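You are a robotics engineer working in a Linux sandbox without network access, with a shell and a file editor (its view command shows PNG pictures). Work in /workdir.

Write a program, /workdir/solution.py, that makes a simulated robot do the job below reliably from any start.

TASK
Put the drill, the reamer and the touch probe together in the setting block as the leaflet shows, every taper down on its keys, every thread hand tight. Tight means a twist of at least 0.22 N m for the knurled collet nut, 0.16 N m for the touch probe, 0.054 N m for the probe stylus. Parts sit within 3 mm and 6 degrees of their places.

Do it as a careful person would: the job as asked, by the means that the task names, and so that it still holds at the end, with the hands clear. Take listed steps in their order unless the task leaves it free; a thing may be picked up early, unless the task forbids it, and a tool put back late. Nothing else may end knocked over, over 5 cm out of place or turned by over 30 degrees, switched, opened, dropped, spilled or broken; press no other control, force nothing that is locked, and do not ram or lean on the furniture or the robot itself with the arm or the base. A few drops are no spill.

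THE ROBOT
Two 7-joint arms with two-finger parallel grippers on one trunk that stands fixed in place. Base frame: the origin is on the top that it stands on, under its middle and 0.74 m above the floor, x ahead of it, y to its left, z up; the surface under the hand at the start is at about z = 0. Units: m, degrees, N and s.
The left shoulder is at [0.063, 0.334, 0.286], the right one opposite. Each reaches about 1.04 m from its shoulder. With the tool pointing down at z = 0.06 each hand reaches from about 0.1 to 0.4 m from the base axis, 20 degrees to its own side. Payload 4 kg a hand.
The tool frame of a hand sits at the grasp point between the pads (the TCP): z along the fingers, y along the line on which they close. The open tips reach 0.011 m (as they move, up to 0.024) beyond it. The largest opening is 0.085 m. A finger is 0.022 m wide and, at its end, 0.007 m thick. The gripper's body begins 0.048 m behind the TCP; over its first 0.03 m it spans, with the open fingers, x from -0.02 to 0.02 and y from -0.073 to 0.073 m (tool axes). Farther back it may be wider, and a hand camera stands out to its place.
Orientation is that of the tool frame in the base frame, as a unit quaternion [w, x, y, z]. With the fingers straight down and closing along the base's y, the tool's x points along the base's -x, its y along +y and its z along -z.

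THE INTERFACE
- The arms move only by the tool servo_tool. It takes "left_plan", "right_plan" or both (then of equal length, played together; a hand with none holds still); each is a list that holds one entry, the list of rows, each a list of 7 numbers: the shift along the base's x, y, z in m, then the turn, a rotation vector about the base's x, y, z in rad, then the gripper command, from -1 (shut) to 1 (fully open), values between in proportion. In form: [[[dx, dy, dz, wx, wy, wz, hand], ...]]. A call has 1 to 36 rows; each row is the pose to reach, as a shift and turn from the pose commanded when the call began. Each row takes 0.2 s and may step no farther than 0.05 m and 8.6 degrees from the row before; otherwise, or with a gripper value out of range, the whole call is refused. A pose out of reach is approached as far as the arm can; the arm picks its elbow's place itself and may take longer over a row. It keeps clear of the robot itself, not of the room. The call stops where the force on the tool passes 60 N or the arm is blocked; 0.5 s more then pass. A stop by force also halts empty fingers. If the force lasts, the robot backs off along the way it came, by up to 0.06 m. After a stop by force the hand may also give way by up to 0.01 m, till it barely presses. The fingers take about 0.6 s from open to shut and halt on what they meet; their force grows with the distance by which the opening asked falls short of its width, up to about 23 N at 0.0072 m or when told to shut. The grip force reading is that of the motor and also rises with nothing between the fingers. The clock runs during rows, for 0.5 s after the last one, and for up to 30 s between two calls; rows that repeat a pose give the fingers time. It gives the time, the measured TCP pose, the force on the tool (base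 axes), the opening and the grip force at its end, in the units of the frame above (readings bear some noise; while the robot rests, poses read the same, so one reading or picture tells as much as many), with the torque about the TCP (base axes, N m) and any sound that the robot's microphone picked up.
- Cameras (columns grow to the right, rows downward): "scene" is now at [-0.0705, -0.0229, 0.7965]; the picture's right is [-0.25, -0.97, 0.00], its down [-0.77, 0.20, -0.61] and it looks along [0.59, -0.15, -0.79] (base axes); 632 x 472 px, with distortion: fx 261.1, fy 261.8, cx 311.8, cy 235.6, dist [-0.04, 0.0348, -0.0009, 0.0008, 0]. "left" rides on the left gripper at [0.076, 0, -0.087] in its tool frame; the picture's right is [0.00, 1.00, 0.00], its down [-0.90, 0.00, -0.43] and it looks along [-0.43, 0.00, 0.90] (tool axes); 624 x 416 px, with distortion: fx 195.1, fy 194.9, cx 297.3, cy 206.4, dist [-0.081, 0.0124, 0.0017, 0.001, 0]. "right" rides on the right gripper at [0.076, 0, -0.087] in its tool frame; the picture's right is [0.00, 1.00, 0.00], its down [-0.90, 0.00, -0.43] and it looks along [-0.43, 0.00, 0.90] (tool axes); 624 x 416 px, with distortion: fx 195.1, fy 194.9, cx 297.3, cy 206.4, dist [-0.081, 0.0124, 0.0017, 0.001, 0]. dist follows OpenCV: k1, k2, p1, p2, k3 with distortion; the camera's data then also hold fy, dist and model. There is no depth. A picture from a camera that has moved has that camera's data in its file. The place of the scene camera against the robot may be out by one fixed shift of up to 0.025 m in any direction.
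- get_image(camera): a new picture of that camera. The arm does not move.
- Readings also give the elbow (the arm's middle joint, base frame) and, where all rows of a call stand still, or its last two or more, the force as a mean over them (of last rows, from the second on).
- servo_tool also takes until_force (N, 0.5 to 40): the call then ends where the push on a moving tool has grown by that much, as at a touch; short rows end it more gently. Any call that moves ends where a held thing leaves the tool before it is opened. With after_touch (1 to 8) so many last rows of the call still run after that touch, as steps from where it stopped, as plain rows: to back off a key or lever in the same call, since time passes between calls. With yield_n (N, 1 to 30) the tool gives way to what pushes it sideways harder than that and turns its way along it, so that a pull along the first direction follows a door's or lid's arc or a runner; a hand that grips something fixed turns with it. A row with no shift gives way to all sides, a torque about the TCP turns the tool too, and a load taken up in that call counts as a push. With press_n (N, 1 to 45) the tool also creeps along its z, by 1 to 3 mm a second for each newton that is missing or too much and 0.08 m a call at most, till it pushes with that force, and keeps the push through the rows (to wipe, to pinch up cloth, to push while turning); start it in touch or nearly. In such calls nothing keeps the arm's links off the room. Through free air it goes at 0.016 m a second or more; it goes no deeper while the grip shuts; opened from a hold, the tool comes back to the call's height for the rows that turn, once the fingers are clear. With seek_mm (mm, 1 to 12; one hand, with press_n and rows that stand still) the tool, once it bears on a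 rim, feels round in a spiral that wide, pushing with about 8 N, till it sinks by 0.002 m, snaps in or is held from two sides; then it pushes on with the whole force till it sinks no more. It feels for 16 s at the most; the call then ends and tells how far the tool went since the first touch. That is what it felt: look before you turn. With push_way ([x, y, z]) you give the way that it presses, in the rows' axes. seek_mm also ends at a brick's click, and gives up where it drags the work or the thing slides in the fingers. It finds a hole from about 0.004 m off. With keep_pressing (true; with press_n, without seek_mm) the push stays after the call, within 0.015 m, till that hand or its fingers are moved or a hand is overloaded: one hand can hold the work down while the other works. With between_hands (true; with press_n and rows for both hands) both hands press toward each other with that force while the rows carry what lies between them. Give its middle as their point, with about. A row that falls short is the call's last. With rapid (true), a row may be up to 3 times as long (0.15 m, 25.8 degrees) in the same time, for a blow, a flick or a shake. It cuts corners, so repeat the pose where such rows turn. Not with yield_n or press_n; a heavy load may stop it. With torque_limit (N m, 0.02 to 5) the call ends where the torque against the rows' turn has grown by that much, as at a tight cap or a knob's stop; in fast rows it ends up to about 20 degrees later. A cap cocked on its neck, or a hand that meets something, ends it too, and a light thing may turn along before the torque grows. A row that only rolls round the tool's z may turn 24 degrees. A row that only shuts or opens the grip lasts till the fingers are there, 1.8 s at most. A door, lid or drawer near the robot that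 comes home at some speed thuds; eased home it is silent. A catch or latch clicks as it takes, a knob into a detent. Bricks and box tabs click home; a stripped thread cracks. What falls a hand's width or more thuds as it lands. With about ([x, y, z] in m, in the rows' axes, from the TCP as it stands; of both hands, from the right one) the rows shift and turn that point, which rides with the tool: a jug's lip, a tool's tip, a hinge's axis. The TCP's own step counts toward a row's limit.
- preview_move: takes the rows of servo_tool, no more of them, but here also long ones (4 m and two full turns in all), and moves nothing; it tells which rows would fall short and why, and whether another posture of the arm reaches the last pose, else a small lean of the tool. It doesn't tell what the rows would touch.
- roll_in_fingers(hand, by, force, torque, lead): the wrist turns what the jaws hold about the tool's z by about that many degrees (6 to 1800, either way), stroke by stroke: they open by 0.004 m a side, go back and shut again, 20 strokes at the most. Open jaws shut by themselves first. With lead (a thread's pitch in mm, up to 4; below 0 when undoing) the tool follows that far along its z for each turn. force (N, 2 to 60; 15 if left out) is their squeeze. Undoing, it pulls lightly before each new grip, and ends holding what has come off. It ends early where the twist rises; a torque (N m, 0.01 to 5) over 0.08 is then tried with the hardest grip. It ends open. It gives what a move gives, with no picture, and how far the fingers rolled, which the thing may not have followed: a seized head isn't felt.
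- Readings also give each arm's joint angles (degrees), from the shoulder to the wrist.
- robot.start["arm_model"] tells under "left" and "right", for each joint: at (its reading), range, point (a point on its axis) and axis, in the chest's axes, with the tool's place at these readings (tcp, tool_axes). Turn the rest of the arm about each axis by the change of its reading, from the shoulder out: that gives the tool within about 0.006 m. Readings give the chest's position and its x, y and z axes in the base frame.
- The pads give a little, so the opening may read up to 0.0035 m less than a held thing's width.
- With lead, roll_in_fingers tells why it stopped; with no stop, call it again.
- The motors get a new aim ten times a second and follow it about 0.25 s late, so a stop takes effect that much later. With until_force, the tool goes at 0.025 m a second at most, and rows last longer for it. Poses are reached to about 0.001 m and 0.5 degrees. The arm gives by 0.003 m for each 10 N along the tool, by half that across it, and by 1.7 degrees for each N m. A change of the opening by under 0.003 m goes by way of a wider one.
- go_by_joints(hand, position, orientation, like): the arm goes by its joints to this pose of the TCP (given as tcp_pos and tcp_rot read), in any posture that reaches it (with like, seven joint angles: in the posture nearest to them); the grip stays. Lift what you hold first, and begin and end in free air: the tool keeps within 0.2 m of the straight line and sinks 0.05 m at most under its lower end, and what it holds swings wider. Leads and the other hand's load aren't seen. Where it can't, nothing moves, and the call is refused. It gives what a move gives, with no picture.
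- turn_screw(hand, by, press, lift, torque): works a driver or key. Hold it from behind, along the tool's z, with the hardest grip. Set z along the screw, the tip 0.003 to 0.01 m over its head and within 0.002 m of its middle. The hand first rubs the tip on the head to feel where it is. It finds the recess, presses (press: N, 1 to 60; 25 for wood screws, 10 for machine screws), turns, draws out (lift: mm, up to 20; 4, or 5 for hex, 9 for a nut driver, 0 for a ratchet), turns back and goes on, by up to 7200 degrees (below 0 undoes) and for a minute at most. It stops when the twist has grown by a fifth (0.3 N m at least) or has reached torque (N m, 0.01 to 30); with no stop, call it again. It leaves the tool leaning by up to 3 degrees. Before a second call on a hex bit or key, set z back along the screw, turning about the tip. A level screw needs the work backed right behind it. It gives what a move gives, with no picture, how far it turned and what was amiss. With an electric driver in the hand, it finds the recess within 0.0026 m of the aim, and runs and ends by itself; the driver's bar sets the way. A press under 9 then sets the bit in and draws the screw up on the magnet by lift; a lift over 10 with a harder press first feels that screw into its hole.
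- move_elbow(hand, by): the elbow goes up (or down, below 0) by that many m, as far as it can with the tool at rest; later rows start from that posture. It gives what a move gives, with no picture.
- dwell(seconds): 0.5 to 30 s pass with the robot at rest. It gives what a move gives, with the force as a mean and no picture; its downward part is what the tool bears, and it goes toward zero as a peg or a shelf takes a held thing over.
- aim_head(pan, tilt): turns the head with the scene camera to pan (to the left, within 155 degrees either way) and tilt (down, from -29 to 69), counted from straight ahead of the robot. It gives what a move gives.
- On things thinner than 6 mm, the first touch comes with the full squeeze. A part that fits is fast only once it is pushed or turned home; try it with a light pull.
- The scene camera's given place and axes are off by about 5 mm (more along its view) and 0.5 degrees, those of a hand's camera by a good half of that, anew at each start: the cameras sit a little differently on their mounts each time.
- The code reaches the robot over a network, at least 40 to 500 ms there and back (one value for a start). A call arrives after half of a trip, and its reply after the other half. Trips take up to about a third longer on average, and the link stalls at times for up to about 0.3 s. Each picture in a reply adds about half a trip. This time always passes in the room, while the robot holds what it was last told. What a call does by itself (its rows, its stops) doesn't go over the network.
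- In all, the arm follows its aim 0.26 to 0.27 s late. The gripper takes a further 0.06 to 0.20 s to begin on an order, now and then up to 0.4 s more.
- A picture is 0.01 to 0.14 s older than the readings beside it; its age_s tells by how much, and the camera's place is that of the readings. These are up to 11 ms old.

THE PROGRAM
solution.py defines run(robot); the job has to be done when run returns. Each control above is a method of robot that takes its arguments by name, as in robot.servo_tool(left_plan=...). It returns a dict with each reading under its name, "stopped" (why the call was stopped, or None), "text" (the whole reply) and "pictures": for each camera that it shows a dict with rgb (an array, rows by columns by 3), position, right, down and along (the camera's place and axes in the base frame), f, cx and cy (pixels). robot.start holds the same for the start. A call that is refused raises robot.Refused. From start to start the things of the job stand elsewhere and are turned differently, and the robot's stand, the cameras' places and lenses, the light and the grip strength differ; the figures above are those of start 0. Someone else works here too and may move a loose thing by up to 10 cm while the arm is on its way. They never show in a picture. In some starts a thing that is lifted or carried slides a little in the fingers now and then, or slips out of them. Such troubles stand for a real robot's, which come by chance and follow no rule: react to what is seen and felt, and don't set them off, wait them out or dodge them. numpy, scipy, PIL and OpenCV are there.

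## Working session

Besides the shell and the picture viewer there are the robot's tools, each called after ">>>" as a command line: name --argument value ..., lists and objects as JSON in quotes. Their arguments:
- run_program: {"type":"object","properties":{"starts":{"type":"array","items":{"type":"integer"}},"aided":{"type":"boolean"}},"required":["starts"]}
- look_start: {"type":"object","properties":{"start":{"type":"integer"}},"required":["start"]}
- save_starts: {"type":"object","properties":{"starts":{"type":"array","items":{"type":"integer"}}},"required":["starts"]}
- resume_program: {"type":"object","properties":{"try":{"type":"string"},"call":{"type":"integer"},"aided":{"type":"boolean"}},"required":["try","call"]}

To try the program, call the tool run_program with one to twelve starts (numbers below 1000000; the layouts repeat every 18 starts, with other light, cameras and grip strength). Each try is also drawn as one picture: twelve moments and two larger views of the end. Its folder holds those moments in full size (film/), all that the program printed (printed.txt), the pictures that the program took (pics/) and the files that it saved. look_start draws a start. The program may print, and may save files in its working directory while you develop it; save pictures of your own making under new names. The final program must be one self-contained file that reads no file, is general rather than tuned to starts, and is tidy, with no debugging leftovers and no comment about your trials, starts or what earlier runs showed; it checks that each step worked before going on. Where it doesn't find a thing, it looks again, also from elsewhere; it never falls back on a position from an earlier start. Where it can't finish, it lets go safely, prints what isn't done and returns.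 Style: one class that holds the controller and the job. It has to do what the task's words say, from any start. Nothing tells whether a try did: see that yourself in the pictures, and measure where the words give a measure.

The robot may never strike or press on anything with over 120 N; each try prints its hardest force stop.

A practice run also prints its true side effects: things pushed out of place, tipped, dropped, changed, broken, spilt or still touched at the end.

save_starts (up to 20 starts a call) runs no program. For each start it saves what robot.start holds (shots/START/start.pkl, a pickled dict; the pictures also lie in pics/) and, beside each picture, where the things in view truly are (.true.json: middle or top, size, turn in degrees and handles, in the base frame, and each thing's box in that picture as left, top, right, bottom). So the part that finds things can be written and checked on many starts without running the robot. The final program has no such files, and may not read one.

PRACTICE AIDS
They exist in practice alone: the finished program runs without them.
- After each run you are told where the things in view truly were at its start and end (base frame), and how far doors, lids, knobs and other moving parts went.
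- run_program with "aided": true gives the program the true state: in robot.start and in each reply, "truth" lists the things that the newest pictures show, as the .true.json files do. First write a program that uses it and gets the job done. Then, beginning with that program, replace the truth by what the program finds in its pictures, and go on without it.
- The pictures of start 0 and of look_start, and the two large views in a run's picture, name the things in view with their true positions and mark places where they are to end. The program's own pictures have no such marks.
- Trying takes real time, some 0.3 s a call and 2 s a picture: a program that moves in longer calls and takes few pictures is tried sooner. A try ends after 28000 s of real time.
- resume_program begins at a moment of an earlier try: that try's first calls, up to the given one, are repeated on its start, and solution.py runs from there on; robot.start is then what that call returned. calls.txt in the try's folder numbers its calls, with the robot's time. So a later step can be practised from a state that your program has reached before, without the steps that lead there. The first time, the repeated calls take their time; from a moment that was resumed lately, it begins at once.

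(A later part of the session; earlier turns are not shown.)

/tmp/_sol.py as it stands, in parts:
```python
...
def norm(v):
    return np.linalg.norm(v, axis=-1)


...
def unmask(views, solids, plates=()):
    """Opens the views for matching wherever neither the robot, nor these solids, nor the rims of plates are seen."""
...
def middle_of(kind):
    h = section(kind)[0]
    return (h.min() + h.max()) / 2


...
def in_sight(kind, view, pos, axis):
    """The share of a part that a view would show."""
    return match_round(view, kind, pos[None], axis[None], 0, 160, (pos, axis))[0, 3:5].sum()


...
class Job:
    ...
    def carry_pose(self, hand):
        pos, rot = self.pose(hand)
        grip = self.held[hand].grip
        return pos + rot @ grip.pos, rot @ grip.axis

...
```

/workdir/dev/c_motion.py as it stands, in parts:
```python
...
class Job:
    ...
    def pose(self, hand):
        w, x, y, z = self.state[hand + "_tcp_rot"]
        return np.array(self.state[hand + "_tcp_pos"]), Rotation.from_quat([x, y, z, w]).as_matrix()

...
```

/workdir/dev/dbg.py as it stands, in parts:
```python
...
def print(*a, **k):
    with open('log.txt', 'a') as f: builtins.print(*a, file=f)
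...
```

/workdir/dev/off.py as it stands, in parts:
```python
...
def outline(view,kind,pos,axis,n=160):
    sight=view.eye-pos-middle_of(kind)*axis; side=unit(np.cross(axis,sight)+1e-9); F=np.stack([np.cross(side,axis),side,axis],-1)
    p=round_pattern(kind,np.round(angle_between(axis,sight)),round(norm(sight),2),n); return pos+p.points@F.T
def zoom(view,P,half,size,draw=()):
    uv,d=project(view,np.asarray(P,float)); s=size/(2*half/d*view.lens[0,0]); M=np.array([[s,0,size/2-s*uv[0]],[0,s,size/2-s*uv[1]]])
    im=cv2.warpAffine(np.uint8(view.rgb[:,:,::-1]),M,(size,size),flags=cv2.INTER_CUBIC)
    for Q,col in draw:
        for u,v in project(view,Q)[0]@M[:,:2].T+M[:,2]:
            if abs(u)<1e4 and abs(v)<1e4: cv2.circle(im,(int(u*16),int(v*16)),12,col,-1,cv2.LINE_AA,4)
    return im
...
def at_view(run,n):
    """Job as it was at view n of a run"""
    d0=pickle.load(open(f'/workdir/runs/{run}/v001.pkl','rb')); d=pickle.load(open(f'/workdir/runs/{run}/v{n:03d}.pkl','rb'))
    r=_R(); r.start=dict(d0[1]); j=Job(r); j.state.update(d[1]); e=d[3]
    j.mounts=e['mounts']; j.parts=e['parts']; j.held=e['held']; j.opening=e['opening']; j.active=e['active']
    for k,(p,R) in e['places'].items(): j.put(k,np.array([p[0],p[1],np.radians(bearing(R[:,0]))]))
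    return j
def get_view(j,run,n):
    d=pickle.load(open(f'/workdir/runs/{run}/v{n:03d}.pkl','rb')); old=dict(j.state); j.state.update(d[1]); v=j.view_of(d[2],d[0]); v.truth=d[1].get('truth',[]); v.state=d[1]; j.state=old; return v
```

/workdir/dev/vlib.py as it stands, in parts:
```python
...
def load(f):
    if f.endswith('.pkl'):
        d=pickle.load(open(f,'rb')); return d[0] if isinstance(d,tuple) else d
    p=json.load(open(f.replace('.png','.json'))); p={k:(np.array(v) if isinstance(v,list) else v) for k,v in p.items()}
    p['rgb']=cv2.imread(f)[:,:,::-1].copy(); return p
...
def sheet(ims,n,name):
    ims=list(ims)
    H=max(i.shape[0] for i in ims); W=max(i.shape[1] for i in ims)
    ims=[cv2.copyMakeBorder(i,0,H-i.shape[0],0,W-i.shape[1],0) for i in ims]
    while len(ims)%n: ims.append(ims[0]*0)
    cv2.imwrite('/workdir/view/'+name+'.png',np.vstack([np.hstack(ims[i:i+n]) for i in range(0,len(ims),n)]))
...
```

>>> run_program --starts '[12,13,14,15]' --aided true

```text
start 12: the program ran to its end; ended at 1397 s after 466 calls; force stops 0; side effects: none; picture: runs/019_start12/film.png
truly, at the start (base frame, m): collet chuck middle [0.218, -0.125, 0.023], turned -173.0 degrees; collet middle [0.421, -0.368, 0.017], turned 139.0 degrees; collet chuck middle [0.077, -0.167, 0.023], turned -164.0 degrees; collet middle [0.404, -0.109, 0.017], turned -14.0 degrees; twist drill middle [0.619, -0.372, 0.049], turned -59.0 degrees; reamer middle [0.568, -0.403, 0.042], turned -59.0 degrees; probe shank middle [0.314, -0.052, 0.025], turned 141.0 degrees; knurled collet nut middle [0.266, -0.396, 0.014], turned 167.0 degrees; knurled collet nut middle [0.342, -0.254, 0.014], turned 79.0 degrees; touch probe middle [0.411, -0.01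, 0.021], turned 48.0 degrees; probe stylus middle [0.516, -0.434, 0.043], turned -59.0 degrees; tool board middle [0.568, -0.403, 0.011], turned -59.0 degrees
truly, at the end (base frame, m): collet chuck middle [0.308, -0.117, 0.073], turned 133.0 degrees; collet chuck middle [0.378, -0.187, 0.073], turned 133.0 degrees; collet middle [0.308, -0.117, 0.125], turned 14.0 degrees; twist drill middle [0.308, -0.117, 0.153], turned 0.0 degrees; reamer middle [0.378, -0.187, 0.146], turned -30.0 degrees; probe shank middle [0.449, -0.258, 0.068], turned -46.0 degrees; knurled collet nut middle [0.378, -0.187, 0.133], turned -143.0 degrees; knurled collet nut middle [0.308, -0.117, 0.133], turned 113.0 degrees; touch probe middle [0.449, -0.258, 0.129], turned 15.0 degrees; probe stylus middle [0.449, -0.258, 0.172], turned -30.0 degrees
done 11 cpu 121 t 1397.1 setbacks 1

start 13: the program ran to its end; ended at 823 s after 258 calls; force stops 0; side effects: none; picture: runs/019_start13/film.png
truly, at the start (base frame, m): collet chuck middle [0.131, -0.061, 0.023], turned -72.0 degrees; collet middle [0.285, -0.247, 0.017], turned -40.0 degrees; collet chuck middle [0.24, -0.002, 0.023], turned 120.0 degrees; collet middle [0.422, -0.192, 0.017], turned -93.0 degrees; twist drill middle [0.524, -0.409, 0.049], turned -43.0 degrees; reamer middle [0.484, -0.453, 0.042], turned -43.0 degrees; probe shank middle [0.255, -0.07, 0.023], turned -142.0 degrees; knurled collet nut middle [0.302, -0.362, 0.014], turned -162.0 degrees; knurled collet nut middle [0.531, -0.29, 0.014], turned 49.0 degrees; touch probe middle [0.412, -0.102, 0.021], turned -159.0 degrees; probe stylus middle [0.443, -0.497, 0.043], turned -43.0 degrees; taper carrier middle [0.204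, 0.066, 0.037], turned -51.0 degrees; leaflet middle [0.719, -0.228, 0.133], turned -46.0 degrees
truly, at the end (base frame, m): collet chuck middle [0.036, -0.08, 0.021], turned -76.0 degrees; collet middle [0.66, -0.499, 0.017], turned -87.0 degrees; collet chuck middle [0.272, -0.152, 0.073], turned -43.0 degrees; collet middle [0.422, -0.192, 0.017], turned -93.0 degrees; twist drill middle [0.524, -0.409, 0.049], turned -43.0 degrees; reamer middle [0.484, -0.453, 0.042], turned -43.0 degrees; probe shank middle [0.49, 0.009, 0.023], turned -93.0 degrees; knurled collet nut middle [0.257, -0.52, 0.014], turned -178.0 degrees; knurled collet nut middle [0.531, -0.29, 0.014], turned 49.0 degrees; touch probe middle [0.342, -0.012, 0.021], turned -160.0 degrees; probe stylus middle [0.443, -0.497, 0.043], turned -43.0 degrees; taper carrier middle [0.204, 0.066, 0.037], turned -51.0 degrees; leaflet middle [0.719, -0.228, 0.133], turned -46.0 degrees
Traceback (most recent call last):
  File "solution.py", line 1760, in run
    try: j.work_through()
         ~~~~~~~~~~~~~~^^
  File "solution.py", line 1712, in work_through
    self.install(kind, socket)
    ~~~~~~~~~~~~^^^^^^^^^^^^^^
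  File "solution.py", line 1706, in install
    raise Setback(f"the {kind} of socket {socket + 1}: {trouble}")
RuntimeError: the chuck of socket 2: the left arm finds no way

done 1 cpu 419 t 823.0 setbacks 4

start 14: the program ran to its end; ended at 880 s after 384 calls; force stops 0; side effects: none; picture: runs/019_start14/film.png
truly, at the start (base frame, m): collet chuck middle [0.122, -0.242, 0.023], turned -136.0 degrees; collet middle [0.347, 0.06, 0.017], turned 171.0 degrees; collet chuck middle [0.232, -0.204, 0.023], turned 48.0 degrees; collet middle [0.364, -0.298, 0.017], turned -32.0 degrees; twist drill middle [0.603, -0.324, 0.049], turned -46.0 degrees; reamer middle [0.56, -0.366, 0.042], turned -46.0 degrees; probe shank middle [0.216, -0.098, 0.019], turned 137.0 degrees; knurled collet nut middle [0.43, -0.512, 0.014], turned -119.0 degrees; knurled collet nut middle [0.468, -0.146, 0.014], turned -88.0 degrees; touch probe middle [0.323, -0.403, 0.021], turned -83.0 degrees; probe stylus middle [0.517, -0.408, 0.043], turned -46.0 degrees; tool board middle [0.56, -0.366, 0.011], turned -46.0 degrees
truly, at the end (base frame, m): collet chuck middle [0.378, -0.187, 0.073], turned 137.0 degrees; collet middle [0.484, 0.089, 0.017], turned -174.0 degrees; collet chuck middle [0.307, -0.116, 0.073], turned -43.0 degrees; collet middle [0.548, -0.017, 0.017], turned -1.0 degrees; twist drill middle [0.603, -0.324, 0.049], turned -46.0 degrees; reamer middle [0.56, -0.366, 0.042], turned -46.0 degrees; probe shank middle [0.216, -0.098, 0.019], turned 137.0 degrees; knurled collet nut middle [0.43, -0.512, 0.014], turned -119.0 degrees; knurled collet nut middle [0.4, 0.003, 0.014], turned -104.0 degrees; touch probe middle [0.323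, -0.403, 0.021], turned -83.0 degrees; probe stylus middle [0.517, -0.408, 0.043], turned -46.0 degrees; taper carrier middle [0.176, -0.028, 0.037], turned -45.0 degrees; tool board middle [0.56, -0.366, 0.011], turned -46.0 degrees
Traceback (most recent call last):
  File "solution.py", line 1760, in run
    try: j.work_through()
         ~~~~~~~~~~~~~~^^
  File "solution.py", line 1712, in work_through
    self.install(kind, socket)
    ~~~~~~~~~~~~^^^^^^^^^^^^^^
  File "solution.py", line 1706, in install
    raise Setback(f"the {kind} of socket {socket + 1}: {trouble}")
RuntimeError: the shank of socket 3: it does not come home

done 2 cpu 184 t 880.0 setbacks 2

start 15: the program ran to its end; ended at 35 s after 14 calls; force stops 0; side effects: none; picture: runs/019_start15/film.png
truly, at the start (base frame, m): collet chuck middle [0.243, -0.118, 0.026], turned -43.0 degrees; collet middle [0.291, -0.277, 0.017], turned 50.0 degrees; collet chuck middle [0.155, 0.128, 0.023], turned -177.0 degrees; collet middle [0.179, -0.223, 0.017], turned 110.0 degrees; twist drill middle [0.53, -0.306, 0.049], turned -52.0 degrees; reamer middle [0.483, -0.343, 0.042], turned -52.0 degrees; probe shank middle [0.401, -0.067, 0.019], turned 90.0 degrees; knurled collet nut middle [0.278, -0.436, 0.014], turned -33.0 degrees; knurled collet nut middle [0.357, 0.018, 0.014], turned 135.0 degrees; touch probe middle [0.167, -0.118, 0.021], turned 177.0 degrees; probe stylus middle [0.436, -0.38, 0.043], turned -52.0 degrees; leaflet middle [0.725, -0.219, 0.133], turned -43.0 degrees; taper carrier middle [0.229, 0.092, 0.037], turned -52.0 degrees
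truly, at the end (base frame, m): collet chuck middle [0.243, -0.118, 0.026], turned -43.0 degrees; collet middle [0.291, -0.277, 0.017], turned 50.0 degrees; collet chuck middle [0.155, 0.128, 0.023], turned -177.0 degrees; collet middle [0.179, -0.223, 0.017], turned 110.0 degrees; twist drill middle [0.53, -0.306, 0.049], turned -52.0 degrees; reamer middle [0.483, -0.343, 0.042], turned -52.0 degrees; probe shank middle [0.401, -0.067, 0.019], turned 90.0 degrees; knurled collet nut middle [0.278, -0.436, 0.014], turned -33.0 degrees; knurled collet nut middle [0.357, 0.018, 0.014], turned 135.0 degrees; touch probe middle [0.167, -0.118, 0.021], turned 177.0 degrees; taper carrier middle [0.229, 0.092, 0.037], turned -52.0 degrees
~~^^
  File "solution.py", line 1709, in work_through
    self.explore()
    ~~~~~~~~~~~~^^
  File "solution.py", line 1239, in explore
    views += self.survey(hand, grid, need, 4, 0.29)
             ~~~~~~~~~~~^^^^^^^^^^^^^^^^^^^^^^^^^^^
  File "solution.py", line 1113, in survey
    self.travel(hand, best.first)
    ~~~~~~~~~~~^^^^^^^^^^^^^^^^^^
  File "solution.py", line 1036, in travel
    for posture in self.route(hand, goal, self.things() if solids is None else solids):
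                   ~~~~~~~~~~^^^^^^^^^^^^^^^^^^^^^^^^^^^^^^^^^^^^^^^^^^^^^^^^^^^^^^^^^
  File "solution.py", line 995, in route
    raise Setback(f"the {hand} arm finds no way")
RuntimeError: the left arm finds no way

done 0 cpu 9 t 34.2 setbacks 0
```

```bash
cd /workdir/runs; grep -v '^   #\|^   view\|hole\|^calib' 019_start12/log.txt | cut -c1-170
```

```text
block 0.5565592644345946
carrier [ 0.1791 -0.0322 -0.7341] 0.5870673819281307
leaflet [ 0.797  -0.2877 -0.9243] 0.7743878701330902
board [ 0.5671 -0.4044 -1.0282] 0.7364116824520579
carrier [ 0.1774 -0.0285 -0.7849] 0.6593931470090202
leaflet [ 0.7994 -0.2853 -0.9119] 0.7854060936450873
board [ 0.5676 -0.4029 -1.0313] 0.8788453630580423
   found chuck 0.2 err [0.5, -0.0, -0.0] tilt 90/89
   found chuck 0.19 err [0.3, -0.1, 0.0] tilt 89/89
   found nut 0.51 err [-0.6, 0.2, -0.5] tilt 0/0
   found nut 0.5 err [0.1, -0.0, -0.5] tilt 0/0
   found probe 0.43 err [-0.0, 1.5, 0.0] tilt 0/0
   found shank 0.19 err [-0.8, 0.2, 0.2] tilt 94/94
   found collet 0.31 err [-0.6, 0.7, 0.0] tilt 0/0
   found collet 0.26 err [-0.2, 0.6, 0.0] tilt 0/0
== chuck 0 91.3
   observed chuck 0.23 err [0.1, -0.6, 0.0] tilt 90/89
   plan chuck right 75 2.3 0.066 6.3
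   hover 0.35 0.49 0.91 [ 0.2174  0.2313 -0.0321] err [0.3, -0.3, -0.1] tilt 88/89
   in hand 0.33 0.45 believed err [-0.2, -0.4, 0.2] tilt 88/89 fit err [0.0, -0.4, 0.6] tilt 87/89
   in hand 0.35 0.41 believed err [0.5, -0.2, 0.4] tilt 0/1 fit err [-1.3, -0.2, 2.4] tilt 1/1
   foot [-0.0003  0.0005  0.0846]
   foot [-0.0003  0.0005  0.0846]
== chuck 0 178.7
   measured chuck 0.37 0.0835 err [-0.0, -0.3, -0.5] tilt 0/0
   measured chuck 0.38 0.083 err [-0.0, -0.3, -1.0] tilt 0/0
   in hand 0.3 0.34 believed err [-0.1, -0.2, 1.0] tilt 0/0 fit err [-0.6, -0.2, 4.3] tilt 1/0
== chuck 0 211.1
   measured chuck 0.37 0.0775 err [-0.0, -0.3, -0.5] tilt 0/0
   measured chuck 0.36 0.0765 err [-0.0, -0.3, -1.5] tilt 0/0
== chuck 1 221.2
   observed chuck 0.22 err [0.4, -0.0, -0.0] tilt 90/89
   plan chuck right 75 4.1 0.066 8.7
   hover 0.24 0.22 0.99 [-0.09    0.1548  0.0882] err [0.4, 0.1, 0.1] tilt 90/89
   in hand 0.25 0.32 believed err [0.0, -0.2, -0.1] tilt 90/89 fit err [-2.5, -0.2, 1.3] tilt 90/89
SETBACK the right arm stopped: stopped (right hand): the held thing left the tool; the commanded pose is now the measured one
== chuck 1 282.4
carrier [ 0.1793 -0.0288 -0.7821] 0.6522509502475001
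leaflet [ 0.8009 -0.2823 -0.8928] 0.5309313167124395
board [ 0.5677 -0.4029 -1.0343] 0.832812556879911
   review shank 0.18
   review collet 0.23
   review collet 0.26
   review nut 0.54
   review probe 0.43
   found chuck 0.18 err [-0.5, -0.2, 0.3] tilt 90/88
   review collet 0.28
   review probe 0.32
   observed chuck 0.27 err [-1.3, 0.1, -0.1] tilt 89/88
   plan chuck right 75 0.9 0.066 2.4
   hover 0.29 0.3 1.0 [ 0.1184 -0.3225 -0.003 ] err [-1.1, -0.3, -0.1] tilt 89/88
   in hand 0.21 0.28 believed err [0.2, -0.2, 0.2] tilt 89/88 fit err [-2.1, -0.2, 1.3] tilt 90/88
   in hand 0.25 0.27 believed err [0.9, 0.2, 0.6] tilt 0/0 fit err [1.4, 0.2, 1.1] tilt 0/0
   foot [0.0003 0.0002 0.0836]
   foot [0.0003 0.0002 0.0836]
== chuck 1 354.8
   measured chuck 0.34 0.0835 err [-0.3, 0.1, -0.5] tilt 0/0
   measured chuck 0.37 0.0825 err [-0.3, 0.1, -1.5] tilt 0/0
   in hand 0.33 0.35 believed err [0.3, 0.1, 1.5] tilt 0/0 fit err [-0.8, 0.1, 3.5] tilt 0/0
== chuck 1 394.2
   measured chuck 0.33 0.0775 err [-0.3, 0.1, -0.5] tilt 0/0
   measured chuck 0.36 0.0765 err [-0.3, 0.1, -1.5] tilt 0/0
== shank 2 405.2
   observed shank 0.19 err [-0.9, 0.5, 0.1] tilt 94/94
   plan shank right 65 0.6 0.066 2.1
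   hover 0.22 0.25 0.68 [ 0.0238 -0.2125  0.0408] err [-0.9, 0.3, 0.0] tilt 93/94
   in hand 0.22 0.26 believed err [-0.4, -0.1, 0.2] tilt 93/94 fit err [-1.1, -0.1, 1.4] tilt 93/94
   in hand 0.23 0.26 believed err [-0.2, -0.6, -0.3] tilt 0/1 fit err [-3.4, -0.6, 1.6] tilt 1/1
   foot [0.0001 0.0007 0.0858]
   foot [0.0001 0.0007 0.0858]
== shank 2 461.0
   measured shank 0.23 0.084 err [0.4, -0.6, -0.5] tilt 0/0
   measured shank 0.25 0.0845 err [0.4, -0.6, 0.0] tilt 0/0
   in hand 0.19 0.23 believed err [0.5, 0.0, -0.0] tilt 0/0 fit err [0.2, 0.0, 2.5] tilt 2/0
== shank 2 497.4
   measured shank 0.22 0.078 err [-0.6, 0.4, -0.5] tilt 0/0
   measured shank 0.25 0.078 err [-0.6, 0.4, -0.5] tilt 0/0
== collet 0 507.9
   observed collet 0.25 err [-0.2, 0.4, 0.0] tilt 0/0
   plan collet right 0 0.0 0.045 0.3
   hover 0.26 0.18 0.64 [ 0.0274 -0.0728  0.    ] err [-0.2, 0.4, 0.0] tilt 0/0
   in hand 0.2 0.28 believed err [0.1, 0.1, -0.0] tilt 0/0 fit err [2.4, 0.1, -2.4] tilt 4/0
   in hand 0.28 0.31 believed err [-0.3, 0.3, -0.0] tilt 0/0 fit err [-0.9, 0.3, 0.3] tilt 0/0
   foot [0.0001 0.0005 0.108 ]
   foot [0.0001 0.0005 0.108 ]
== collet 0 554.1
   measured collet 0.38 0.108 err [-0.0, -0.3, 0.0] tilt 0/0
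   measured collet 0.34 0.1075 err [-0.0, -0.3, -0.5] tilt 0/0
== collet 1 563.7
   observed collet 0.28 err [-0.2, 0.1, 0.0] tilt 0/0
   plan collet right 0 0.0 0.045 0.4
   hover 0.33 0.38 1.0 [0.0687 0.1669 0.    ] err [-0.1, 0.3, 0.0] tilt 0/0
   in hand 0.37 0.4 believed err [0.2, 0.2, -0.0] tilt 0/0 fit err [-1.6, 0.2, 1.7] tilt 1/0
   in hand 0.28 0.3 believed err [-0.3, -0.1, -0.3] tilt 0/0 fit err [-1.0, -0.1, 0.1] tilt 1/0
   foot [-0.     -0.0005  0.108 ]
   foot [-0.     -0.0005  0.108 ]
== collet 1 608.0
   measured collet 0.28 0.1075 err [-0.3, 0.1, -0.5] tilt 0/0
   measured collet 0.26 0.1075 err [-0.3, 0.1, -0.5] tilt 0/0
== drill 0 617.4
   review reamer 0.4
   review stylus 0.37
   observed drill 0.63 err [0.3, -0.6, -0.5] tilt 0/0
   plan drill right 0 0.0 0.03 0.6
   hover 0.65 0.72 1.0 [-0.0063  0.0947  0.    ] err [0.3, -0.5, -0.5] tilt 0/0
   in hand 0.22 0.48 believed err [0.6, -0.1, 0.5] tilt 0/0 fit err [0.0, -0.1, -3.5] tilt 8/0
   in hand 0.45 0.56 believed err [-1.0, 0.1, -0.0] tilt 0/0 fit err [-2.2, 0.1, 1.9] tilt 2/0
   foot [0.0008 0.0003 0.1077]
   foot [0.0008 0.0003 0.1077]
== drill 0 659.7
   measured drill 0.48 0.108 err [-1.0, -0.3, -0.5] tilt 0/0
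   measured drill 0.48 0.1085 err [-1.0, -0.3, 0.0] tilt 0/0
== reamer 1 668.4
   review stylus 0.37
   observed reamer 0.45 err [-1.3, -0.5, -0.0] tilt 0/0
   plan reamer right 0 0.0 0.029 0.4
   hover 0.43 0.39 1.0 [0.0144 0.1095 0.    ] err [-1.2, -0.4, -0.0] tilt 0/0
   in hand 0.1 0.11 believed err [-1.3, 0.6, 0.0] tilt 0/0 fit err [-0.6, 0.6, 2.1] tilt 3/0
   in hand 0.12 0.18 believed err [-0.7, 0.1, -1.9] tilt 0/0 fit err [-0.1, 0.1, -0.6] tilt 2/0
   foot [-0.     -0.0002  0.1093]
   foot [-0.     -0.0002  0.1093]
== reamer 1 709.9
   measured reamer 0.16 0.1085 err [-0.3, -0.9, 0.5] tilt 0/0
   measured reamer 0.25 0.108 err [-0.3, -0.9, 0.0] tilt 0/0
== nut 0 718.8
   observed nut 0.51 err [0.3, 0.3, -0.5] tilt 0/0
   plan nut right 0 0.0 0.063 1.9
   hover 0.61 0.71 0.9 [0.0267 0.053  0.    ] err [0.3, 0.3, -0.5] tilt 0/0
   in hand 0.49 0.51 believed err [-0.9, 0.3, 0.5] tilt 0/0 fit err [-2.0, 0.3, 2.4] tilt 1/0
   in hand 0.53 0.65 believed err [-0.5, 0.1, 0.2] tilt 0/1 fit err [-2.7, 0.1, 2.9] tilt 2/1
   foot [0.0002 0.0007 0.1242]
   foot [0.0002 0.0007 0.1242]
== nut 0 880.7
   measured nut 0.39 0.1195 err [-1.0, 0.7, 0.0] tilt 0/0
   measured nut 0.4 0.119 err [-1.0, 0.7, -0.5] tilt 0/0
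== nut 1 892.2
   observed nut 0.53 err [-0.7, 0.2, -0.5] tilt 0/0
   plan nut right 20 1.3 0.063 2.4
   hover 0.63 0.77 1.0 [0.0224 0.1181 0.    ] err [-0.6, 0.4, -0.5] tilt 0/0
   in hand 0.51 0.54 believed err [-0.5, -0.1, 0.3] tilt 0/0 fit err [-1.8, -0.1, 2.5] tilt 0/0
   in hand 0.51 0.6 believed err [-0.6, 0.1, -0.1] tilt 0/0 fit err [-4.5, 0.1, 3.5] tilt 2/0
   foot [0.0002 0.0002 0.1245]
   foot [0.0002 0.0002 0.1245]
== nut 1 941.1
   measured nut 0.44 0.125 err [-0.3, 0.1, 0.5] tilt 0/0
   measured nut 0.46 0.1245 err [-0.3, 0.1, 0.0] tilt 0/0
   in hand 0.28 0.34 believed err [-0.3, 0.1, 0.0] tilt 0/0 fit err [-2.6, 0.1, 2.6] tilt 1/0
== nut 1 1063.1
   measured nut 0.45 0.1195 err [-0.3, 0.1, 0.0] tilt 0/0
   measured nut 0.43 0.1195 err [-0.3, 0.1, 0.0] tilt 0/0
== probe 2 1077.4
   observed probe 0.32 err [-0.3, 0.7, 0.0] tilt 0/0
   plan probe right 0 0.0 0.064 0.4
   hover 0.39 0.47 1.0 [-0.1351  0.2465  0.    ] err [-0.5, 0.9, 0.0] tilt 0/0
   in hand 0.21 0.27 believed err [-1.1, -0.5, 0.0] tilt 0/0 fit err [-2.8, -0.5, 2.1] tilt 0/0
   in hand 0.24 0.31 believed err [-0.4, 0.5, 0.2] tilt 0/0 fit err [-2.3, 0.5, 2.1] tilt 1/0
   foot [0.0003 0.0001 0.1127]
   foot [0.0003 0.0001 0.1127]
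== probe 2 1220.5
   measured probe 0.34 0.1095 err [-0.6, 0.4, 1.5] tilt 0/0
   measured probe 0.37 0.109 err [-0.6, 0.4, 1.0] tilt 0/0
== stylus 2 1231.7
   observed stylus 0.33 err [-0.4, -0.2, 0.3] tilt 0/0
   plan stylus right 0 0.0 0.033 1.5
   hover 0.3 0.26 1.0 [-0.009   0.0885  0.    ] err [-0.4, -0.1, 0.3] tilt 0/0
   in hand 0.0 0.01 believed err [-0.1, -0.2, -0.2] tilt 0/2 fit err [-1.0, -0.2, -0.2] tilt 2/2
   in hand 0.04 0.09 believed err [0.1, -0.2, 0.4] tilt 0/2 fit err [-1.1, -0.2, 1.0] tilt 4/2
   foot [ 0.0008 -0.0006  0.1461]
   foot [ 0.0008 -0.0006  0.1461]
== stylus 2 1370.6
   measured stylus 0.28 0.144 err [-0.6, 0.4, -0.8] tilt 0/0
   measured stylus 0.32 0.144 err [-0.6, 0.4, -0.8] tilt 0/0
```

```bash
cd /workdir/runs; for n in 13 14; do echo ---- $n; grep -v '^   #\|^   view\|hole\|^calib\|foot\|in hand\|hover\|review' 019_start$n/log.txt | cut -c1-170; done; cut -c1-150 019_start15/log.txt
```

```text
---- 13
block 0.5968542713252707
carrier [ 0.2022  0.0644 -0.9029] 0.5812331472534089
leaflet [ 0.7178 -0.2336 -0.8166] 0.735131928207853
board [ 0.4783 -0.4573 -0.7451] 0.6139099734375655
carrier [ 0.2042  0.0648 -0.9007] 0.5641853681728801
leaflet [ 0.7197 -0.2269 -0.7955] 0.7349304025629235
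board [ 0.4825 -0.4545 -0.746 ] 0.7056811139177888
   found chuck 0.25 err [0.9, -0.2, 0.5] tilt 91/89
   found chuck 0.2 err [-2.1, -1.5, -0.0] tilt 90/88
   found nut 0.55 err [-0.9, -0.7, -0.5] tilt 0/0
   found nut 0.51 err [-0.7, -0.9, -0.5] tilt 0/0
   found probe 0.44 err [-0.2, -0.1, 0.0] tilt 0/0
   found shank 0.15 err [-0.2, -1.3, 1.9] tilt 94/92
   found collet 0.32 err [-1.0, -0.7, 0.0] tilt 0/0
   found collet 0.26 err [-0.6, -1.4, 0.0] tilt 0/0
== chuck 0 96.6
   observed chuck 0.22 err [-2.1, -0.1, 0.8] tilt 91/88
   plan chuck right 65 2.0 0.053 7.4
== chuck 0 177.6
   measured chuck 0.27 0.083 err [-0.6, 1.0, -1.0] tilt 0/0
   measured chuck 0.33 0.0825 err [-0.6, 1.0, -1.5] tilt 0/0
== chuck 0 213.4
   measured chuck 0.26 0.077 err [-0.6, -1.0, -1.0] tilt 0/0
   measured chuck 0.33 0.0765 err [-0.6, -1.0, -1.5] tilt 0/0
== chuck 1 223.8
   observed chuck 0.26 err [1.5, -0.3, 1.3] tilt 92/89
   plan chuck left 45 2.7 0.066 8.9
SETBACK the chuck has moved
== chuck 1 283.8
SETBACK the left arm finds no way
== chuck 1 283.8
SETBACK the left arm finds no way
== chuck 1 283.8
SETBACK the left arm finds no way
== chuck 1 283.8
   observed chuck 0.01 err [24.2, 19.0, 0.8] tilt 80/74
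   found chuck 0.19 err [0.1, -0.4, 0.0] tilt 76/74
== chuck 1 328.6
   observed shank 0.18 err [-0.0, -0.6, 1.0] tilt 92/92
   plan shank left 90 1.5 0.066 2.0
== chuck 1 394.0
   observed collet 0.27 err [-0.6, -0.7, 0.0] tilt 0/0
   plan collet left 0 0.0 0.045 0.8
== chuck 1 468.2
   observed collet 0.25 err [0.1, -0.8, 0.0] tilt 0/0
   plan collet right 0 0.0 0.045 0.7
== chuck 1 557.1
   observed probe 0.32 err [0.6, -0.5, 0.0] tilt 0/0
   plan probe right 0 0.0 0.064 0.4
== chuck 1 624.3
   observed probe 0.36 err [0.3, -0.4, 0.0] tilt 0/0
   plan probe right 0 0.0 0.064 0.3
== chuck 1 688.8
   observed nut 0.41 err [-0.6, -1.3, -0.5] tilt 0/0
   plan nut right 20 1.3 0.063 2.2
== chuck 1 756.6
   observed probe 0.35 err [-0.8, -0.5, 0.0] tilt 0/0
   plan probe right 0 0.0 0.064 0.3
---- 14
block 0.5651909146508463
carrier [ 0.1695 -0.0312 -0.7517] 0.6599671299976159
leaflet [ 0.8072 -0.2692 -0.7353] 0.7728290934854888
board [ 0.5597 -0.3654 -0.7978] 0.8356019299387764
carrier [ 0.177  -0.0279 -0.7874] 0.7362126079949751
leaflet [ 0.8095 -0.2687 -0.7158] 0.673785143066866
board [ 0.5595 -0.366  -0.7993] 0.808109156501847
   found chuck 0.28 err [-0.4, 1.1, -0.0] tilt 89/89
   found chuck 0.23 err [0.3, -0.7, 0.2] tilt 89/89
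   found nut 0.64 err [0.1, 0.1, -0.5] tilt 0/0
   found nut 0.55 err [-0.5, 0.2, -0.5] tilt 0/0
   found probe 0.48 err [-0.6, -0.8, 0.0] tilt 0/0
   found shank 0.12 err [-0.7, 0.3, 0.3] tilt 74/74
   found collet 0.29 err [-0.0, 0.7, 0.0] tilt 0/0
   found collet 0.19 err [-0.5, 0.4, 0.0] tilt 0/0
== chuck 0 100.9
   observed chuck 0.3 err [-1.1, 1.7, 0.6] tilt 91/89
   plan chuck right 55 0.0 0.066 1.9
== chuck 0 180.7
   measured chuck 0.38 0.0835 err [-0.7, -0.4, -0.5] tilt 0/0
   measured chuck 0.36 0.0835 err [-0.7, -0.4, -0.5] tilt 0/0
== chuck 0 212.1
   measured chuck 0.36 0.0775 err [0.3, -0.4, -0.5] tilt 0/0
   measured chuck 0.37 0.0775 err [0.3, -0.4, -0.5] tilt 0/0
== chuck 1 223.6
   observed chuck 0.25 err [0.6, -0.7, -0.0] tilt 90/89
   plan chuck right 45 1.7 0.058 8.1
SETBACK the right arm finds no way
== chuck 1 250.7
   observed chuck 0.3 err [0.2, -0.2, 0.5] tilt 91/89
   plan chuck right 45 1.7 0.066 7.2
SETBACK the right arm finds no way
== chuck 1 288.6
   observed chuck 0.28 err [-0.1, -0.8, -0.1] tilt 89/89
   plan chuck right 55 3.2 0.066 6.9
== chuck 1 357.0
   measured chuck 0.35 0.084 err [-0.1, -0.1, 0.0] tilt 0/0
   measured chuck 0.35 0.0835 err [-0.1, -0.1, -0.5] tilt 0/0
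== chuck 1 390.8
   measured chuck 0.35 0.0775 err [-0.1, -0.1, -0.5] tilt 0/0
   measured chuck 0.37 0.077 err [-0.1, -0.1, -1.0] tilt 0/0
== shank 2 399.2
   observed collet 0.28 err [-0.7, 0.1, 0.0] tilt 0/0
   plan collet right 0 0.0 0.045 0.4
== shank 2 439.6
   observed collet 0.29 err [-0.4, 0.1, 0.0] tilt 0/0
   plan collet right 0 0.0 0.045 0.3
== shank 2 477.2
   observed collet 0.27 err [-0.1, 0.6, 0.0] tilt 0/0
   plan collet right 0 0.0 0.045 0.7
== shank 2 526.7
   observed collet 0.27 err [-1.0, 0.4, 0.0] tilt 0/0
   plan collet right 0 0.0 0.045 0.3
== shank 2 565.0
   observed nut 0.43 err [0.1, 0.5, -0.5] tilt 0/0
   plan nut right 0 0.0 0.063 0.3
== shank 2 608.9
   observed nut 0.44 err [0.4, 0.4, -0.5] tilt 0/0
   plan nut right 0 0.0 0.063 0.3
== shank 2 646.9
   observed collet 0.29 err [-0.7, -0.1, 0.0] tilt 0/0
   plan collet right 0 0.0 0.045 0.4
== shank 2 685.6
   observed collet 0.24 err [-0.4, 0.4, 0.0] tilt 0/0
   plan collet right 0 0.0 0.045 0.4
== shank 2 726.3
   observed collet 0.29 err [-0.7, 0.0, 0.0] tilt 0/0
   plan collet right 0 0.0 0.045 0.3
== shank 2 764.6
   observed collet 0.29 err [0.1, 0.5, 0.0] tilt 0/0
   plan collet right 0 0.0 0.045 0.3
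== shank 2 802.0
   observed collet 0.24 err [-1.0, 0.9, 0.0] tilt 0/0
   plan collet right 0 0.0 0.045 0.4
== shank 2 840.1
   observed nut 0.55 err [0.1, 0.1, -0.5] tilt 0/0
   plan nut right 0 0.0 0.063 0.7
   view 1 scene
   view 2 right
   view 3 left
block 0.5399463124759447
   #1 t1.6 l 1r [0.0,0.0,17.3] 0d  -> [543.4,4.9,328.8] F[0.0,-0.2,-0.7] Mz-0.03 o85.2 
   #2 t2.9 r 2r [0.0,0.0,31.7] 0d  -> [281.4,-739.5,330.4] F[-0.2,-1.1,0.1] Mz-0.01 o85.3 
   #3 t7.1 r 17r [118.9,-62.5,438.5] 69d  -> [401.2,-803.7,768.2] F[-0.2,-0.2,-0.4] Mz0.0 o85.3 
   #4 t12.2 r 21r [-202.7,337.4,461.9] 70d  -> [197.1,-466.0,1229.7] F[1.5,0.1,0.8] Mz0.0 o85.3 
   #5 t14.9 l 9r [-226.5,-49.4,-16.1] 0d  -> [317.1,-44.1,314.3] F[-0.3,-0.1,-0.3] Mz0.0 o85.2 
   view 4 left
   #7 t19.4 l 15r [65.3,-65.8,-1.3] 90d  -> [382.3,-109.5,312.9] F[0.3,0.5,0.1] Mz0.01 o85.2 
   view 5 left
carrier [ 0.2331  0.0903 -0.9125] 0.7916732785207979
leaflet [ 0.7241 -0.2184 -0.7504] 0.8287123880539846
board [ 0.482  -0.3409 -0.9093] 0.6501056022395371
   #9 t26.0 l 11r [-231.5,118.1,-109.9] 45d  -> [150.6,8.5,202.6] F[-0.2,-0.1,-1.3] Mz0.01 o85.2 
   view 6 left
   #11 t29.2 l 7r [-29.6,127.7,-48.2] 29d  -> [121.5,136.8,154.3] F[0.2,-1.6,-0.9] Mz0.0 o85.2 
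   #12 t32.2 l go_by_joints  -> [-44.9,176.2,161.8] F[-0.2,0.5,0.6] Mz-0.01 o85.2 
   #13 t34.2 l 6r [-16.7,-63.3,41.2] 26d  -> [-62.4,112.6,203.4] F[-0.1,0.2,-0.9] Mz0.0 o85.2 
   view 7 left
```

```bash
cd /workdir/dev; cat vlib.py | sed -n 1,45p | grep -n "def sheet" -A12; cat > t16.py <<'E'
from off import *
ims=[]
for run,kind,last in (('019_start14','shank',17),('019_start13','chuck',60)):
    n=len(glob.glob(f'/workdir/runs/{run}/v*.pkl')); j=at_view(run,n)
    p=[p for p in j.parts if p.kind==kind and p.socket is None][0]; m=p.pos+middle_of(kind)*p.axis
    print(run,p.pos,p.axis,j.places)
    c=[]
    for i in range(4,min(n,last)):
        d=pickle.load(open(f'/workdir/runs/{run}/v{i:03d}.pkl','rb'))
        if run.endswith('13') and d[1]['t']<284: continue
        v=get_view(j,run,i); unmask([v],[]); s=in_sight(kind,v,p.pos,p.axis)
        if s>.8: c.append((norm(v.eye-m),i,v))
    for _,i,v in sorted(c,key=lambda x:x[0])[:3]: ims.append(zoom(v,m,0.13,420))
sheet(ims,3,'tight')
E
python t16.py
```

```text
17:def sheet(ims,n,name):
18-    ims=list(ims)
19-    H=max(i.shape[0] for i in ims); W=max(i.shape[1] for i in ims)
20-    ims=[cv2.copyMakeBorder(i,0,H-i.shape[0],0,W-i.shape[1],0) for i in ims]
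21-    while len(ims)%n: ims.append(ims[0]*0)
22-    cv2.imwrite('/workdir/view/'+name+'.png',np.vstack([np.hstack(ims[i:i+n]) for i in range(0,len(ims),n)]))
23-def ortho(p,O,ex,ey,hx,hy,res):
24-    xs=np.arange(-hx,hx,res); ys=np.arange(-hy,hy,res)
25-    P=np.array(O)+xs[None,:,None]*np.array(ex)+ys[:,None,None]*np.array(ey)
26-    uv=proj(p,P).astype(np.float32)
27-    return cv2.remap(p['rgb'][:,:,::-1].copy(),uv[...,0],uv[...,1],cv2.INTER_CUBIC)
28-def ray(p,uv):
29-    uv=np.asarray(uv,float).reshape(-1,1,2)
019_start14 [ 0.2202 -0.0889  0.0222] [0.4676 0.8403 0.2742] {'block': (array([ 0.3779, -0.1871,  0.    ]), array([[ 0.7066,  0.7076,  0.    ],
       [-0.7076,  0.7066,  0.    ],
       [ 0.    ,  0.    ,  1.    ]])), 'carrier': (array([ 0.177 , -0.0279,  0.    ]), array([[ 0.7057,  0.7085,  0.    ],
       [-0.7085,  0.7057,  0.    ],
       [ 0.    ,  0.    ,  1.    ]])), 'leaflet': (array([ 0.8095, -0.2687,  0.    ]), array([[ 0.7546,  0.6562,  0.    ],
       [-0.6562,  0.7546,  0.    ],
       [ 0.    ,  0.    ,  1.    ]])), 'board': (array([ 0.5595, -0.366 ,  0.    ]), array([[ 0.6972,  0.7169,  0.    ],
       [-0.7169,  0.6972,  0.    ],
       [ 0.    ,  0.    ,  1.    ]]))}
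019_start13 [ 0.0314 -0.0815  0.0223] [-0.9431 -0.2206  0.2488] {'block': (array([ 0.3421, -0.2238,  0.    ]), array([[ 0.7069,  0.7073,  0.    ],
       [-0.7073,  0.7069,  0.    ],
       [ 0.    ,  0.    ,  1.    ]])), 'carrier': (array([0.2042, 0.0648, 0.    ]), array([[ 0.6211,  0.7838,  0.    ],
       [-0.7838,  0.6211,  0.    ],
       [ 0.    ,  0.    ,  1.    ]])), 'leaflet': (array([ 0.7197, -0.2269,  0.    ]), array([[ 0.6999,  0.7142,  0.    ],
       [-0.7142,  0.6999,  0.    ],
       [ 0.    ,  0.    ,  1.    ]])), 'board': (array([ 0.4825, -0.4545,  0.    ]), array([[ 0.7344,  0.6787,  0.    ],
       [-0.6787,  0.7344,  0.    ],
       [ 0.    ,  0.    ,  1.    ]]))}
```

View /workdir/view/tight.png

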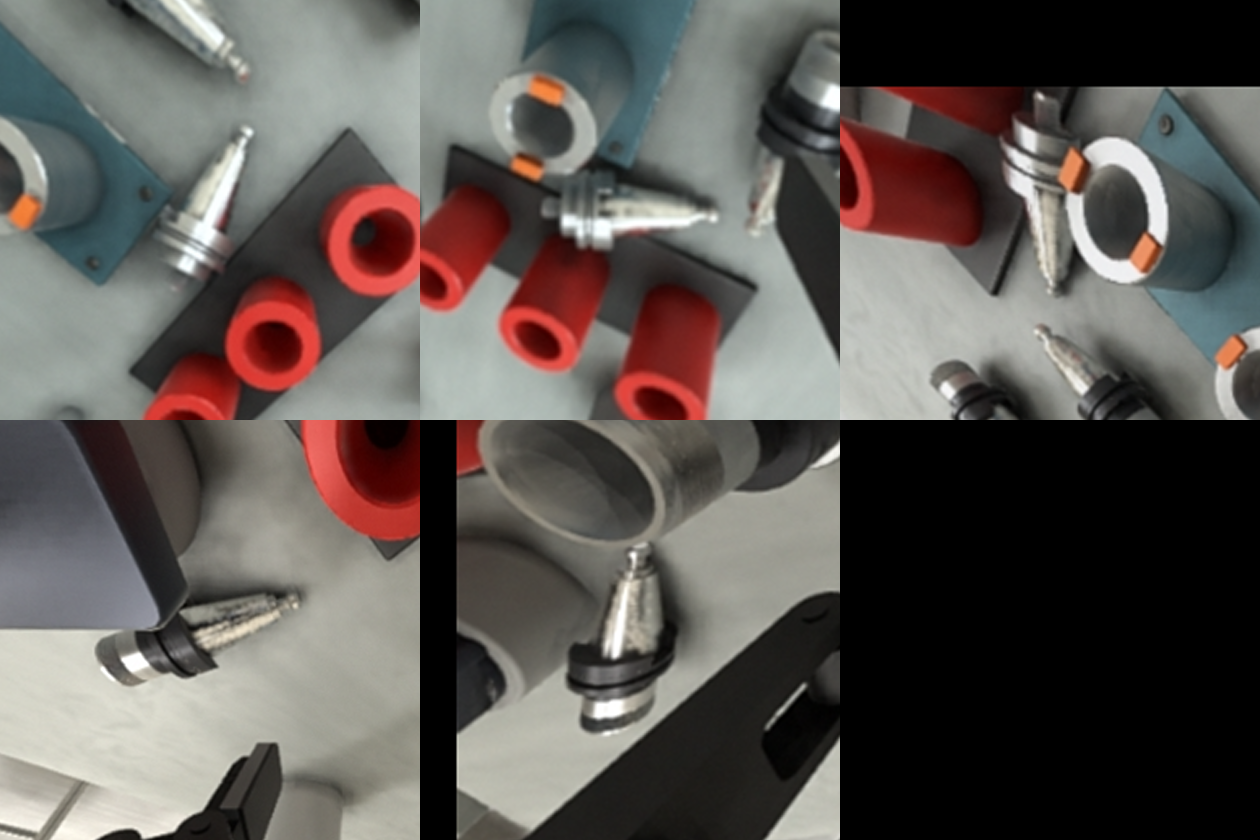

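```bash
cd /workdir/dev; cat > t17.py <<'E'
from off import *
import re
run='019_start12'
L=open(f'/workdir/runs/{run}/log.txt').read().split('\n')
ns=[int(L[i-1].split()[1]) for i,l in enumerate(L) if 'in hand' in l]
ims=[]
for n in ns:
    j=at_view(run,n); h=j.active; p=j.held[h]
    if p.socket is not None or (p.kind in ('chuck','collet','nut') and sum(q.kind==p.kind and q.socket is not None for q in j.parts)): continue
    v=get_view(j,run,n); pos,axis=j.carry_pose(h); tcp,rot=j.pose(h)
    im=zoom(v,tcp+rot[:,2]*0.025,0.06,315,[(outline(v,p.kind,pos,axis,70),(0,255,0))])
    cv2.putText(im,f'{n} {p.kind}',(3,14),0,.5,(0,255,255),1); ims.append(im)
sheet(ims,4,'inhand')
E
python t17.py
```

```text
(no output)
```

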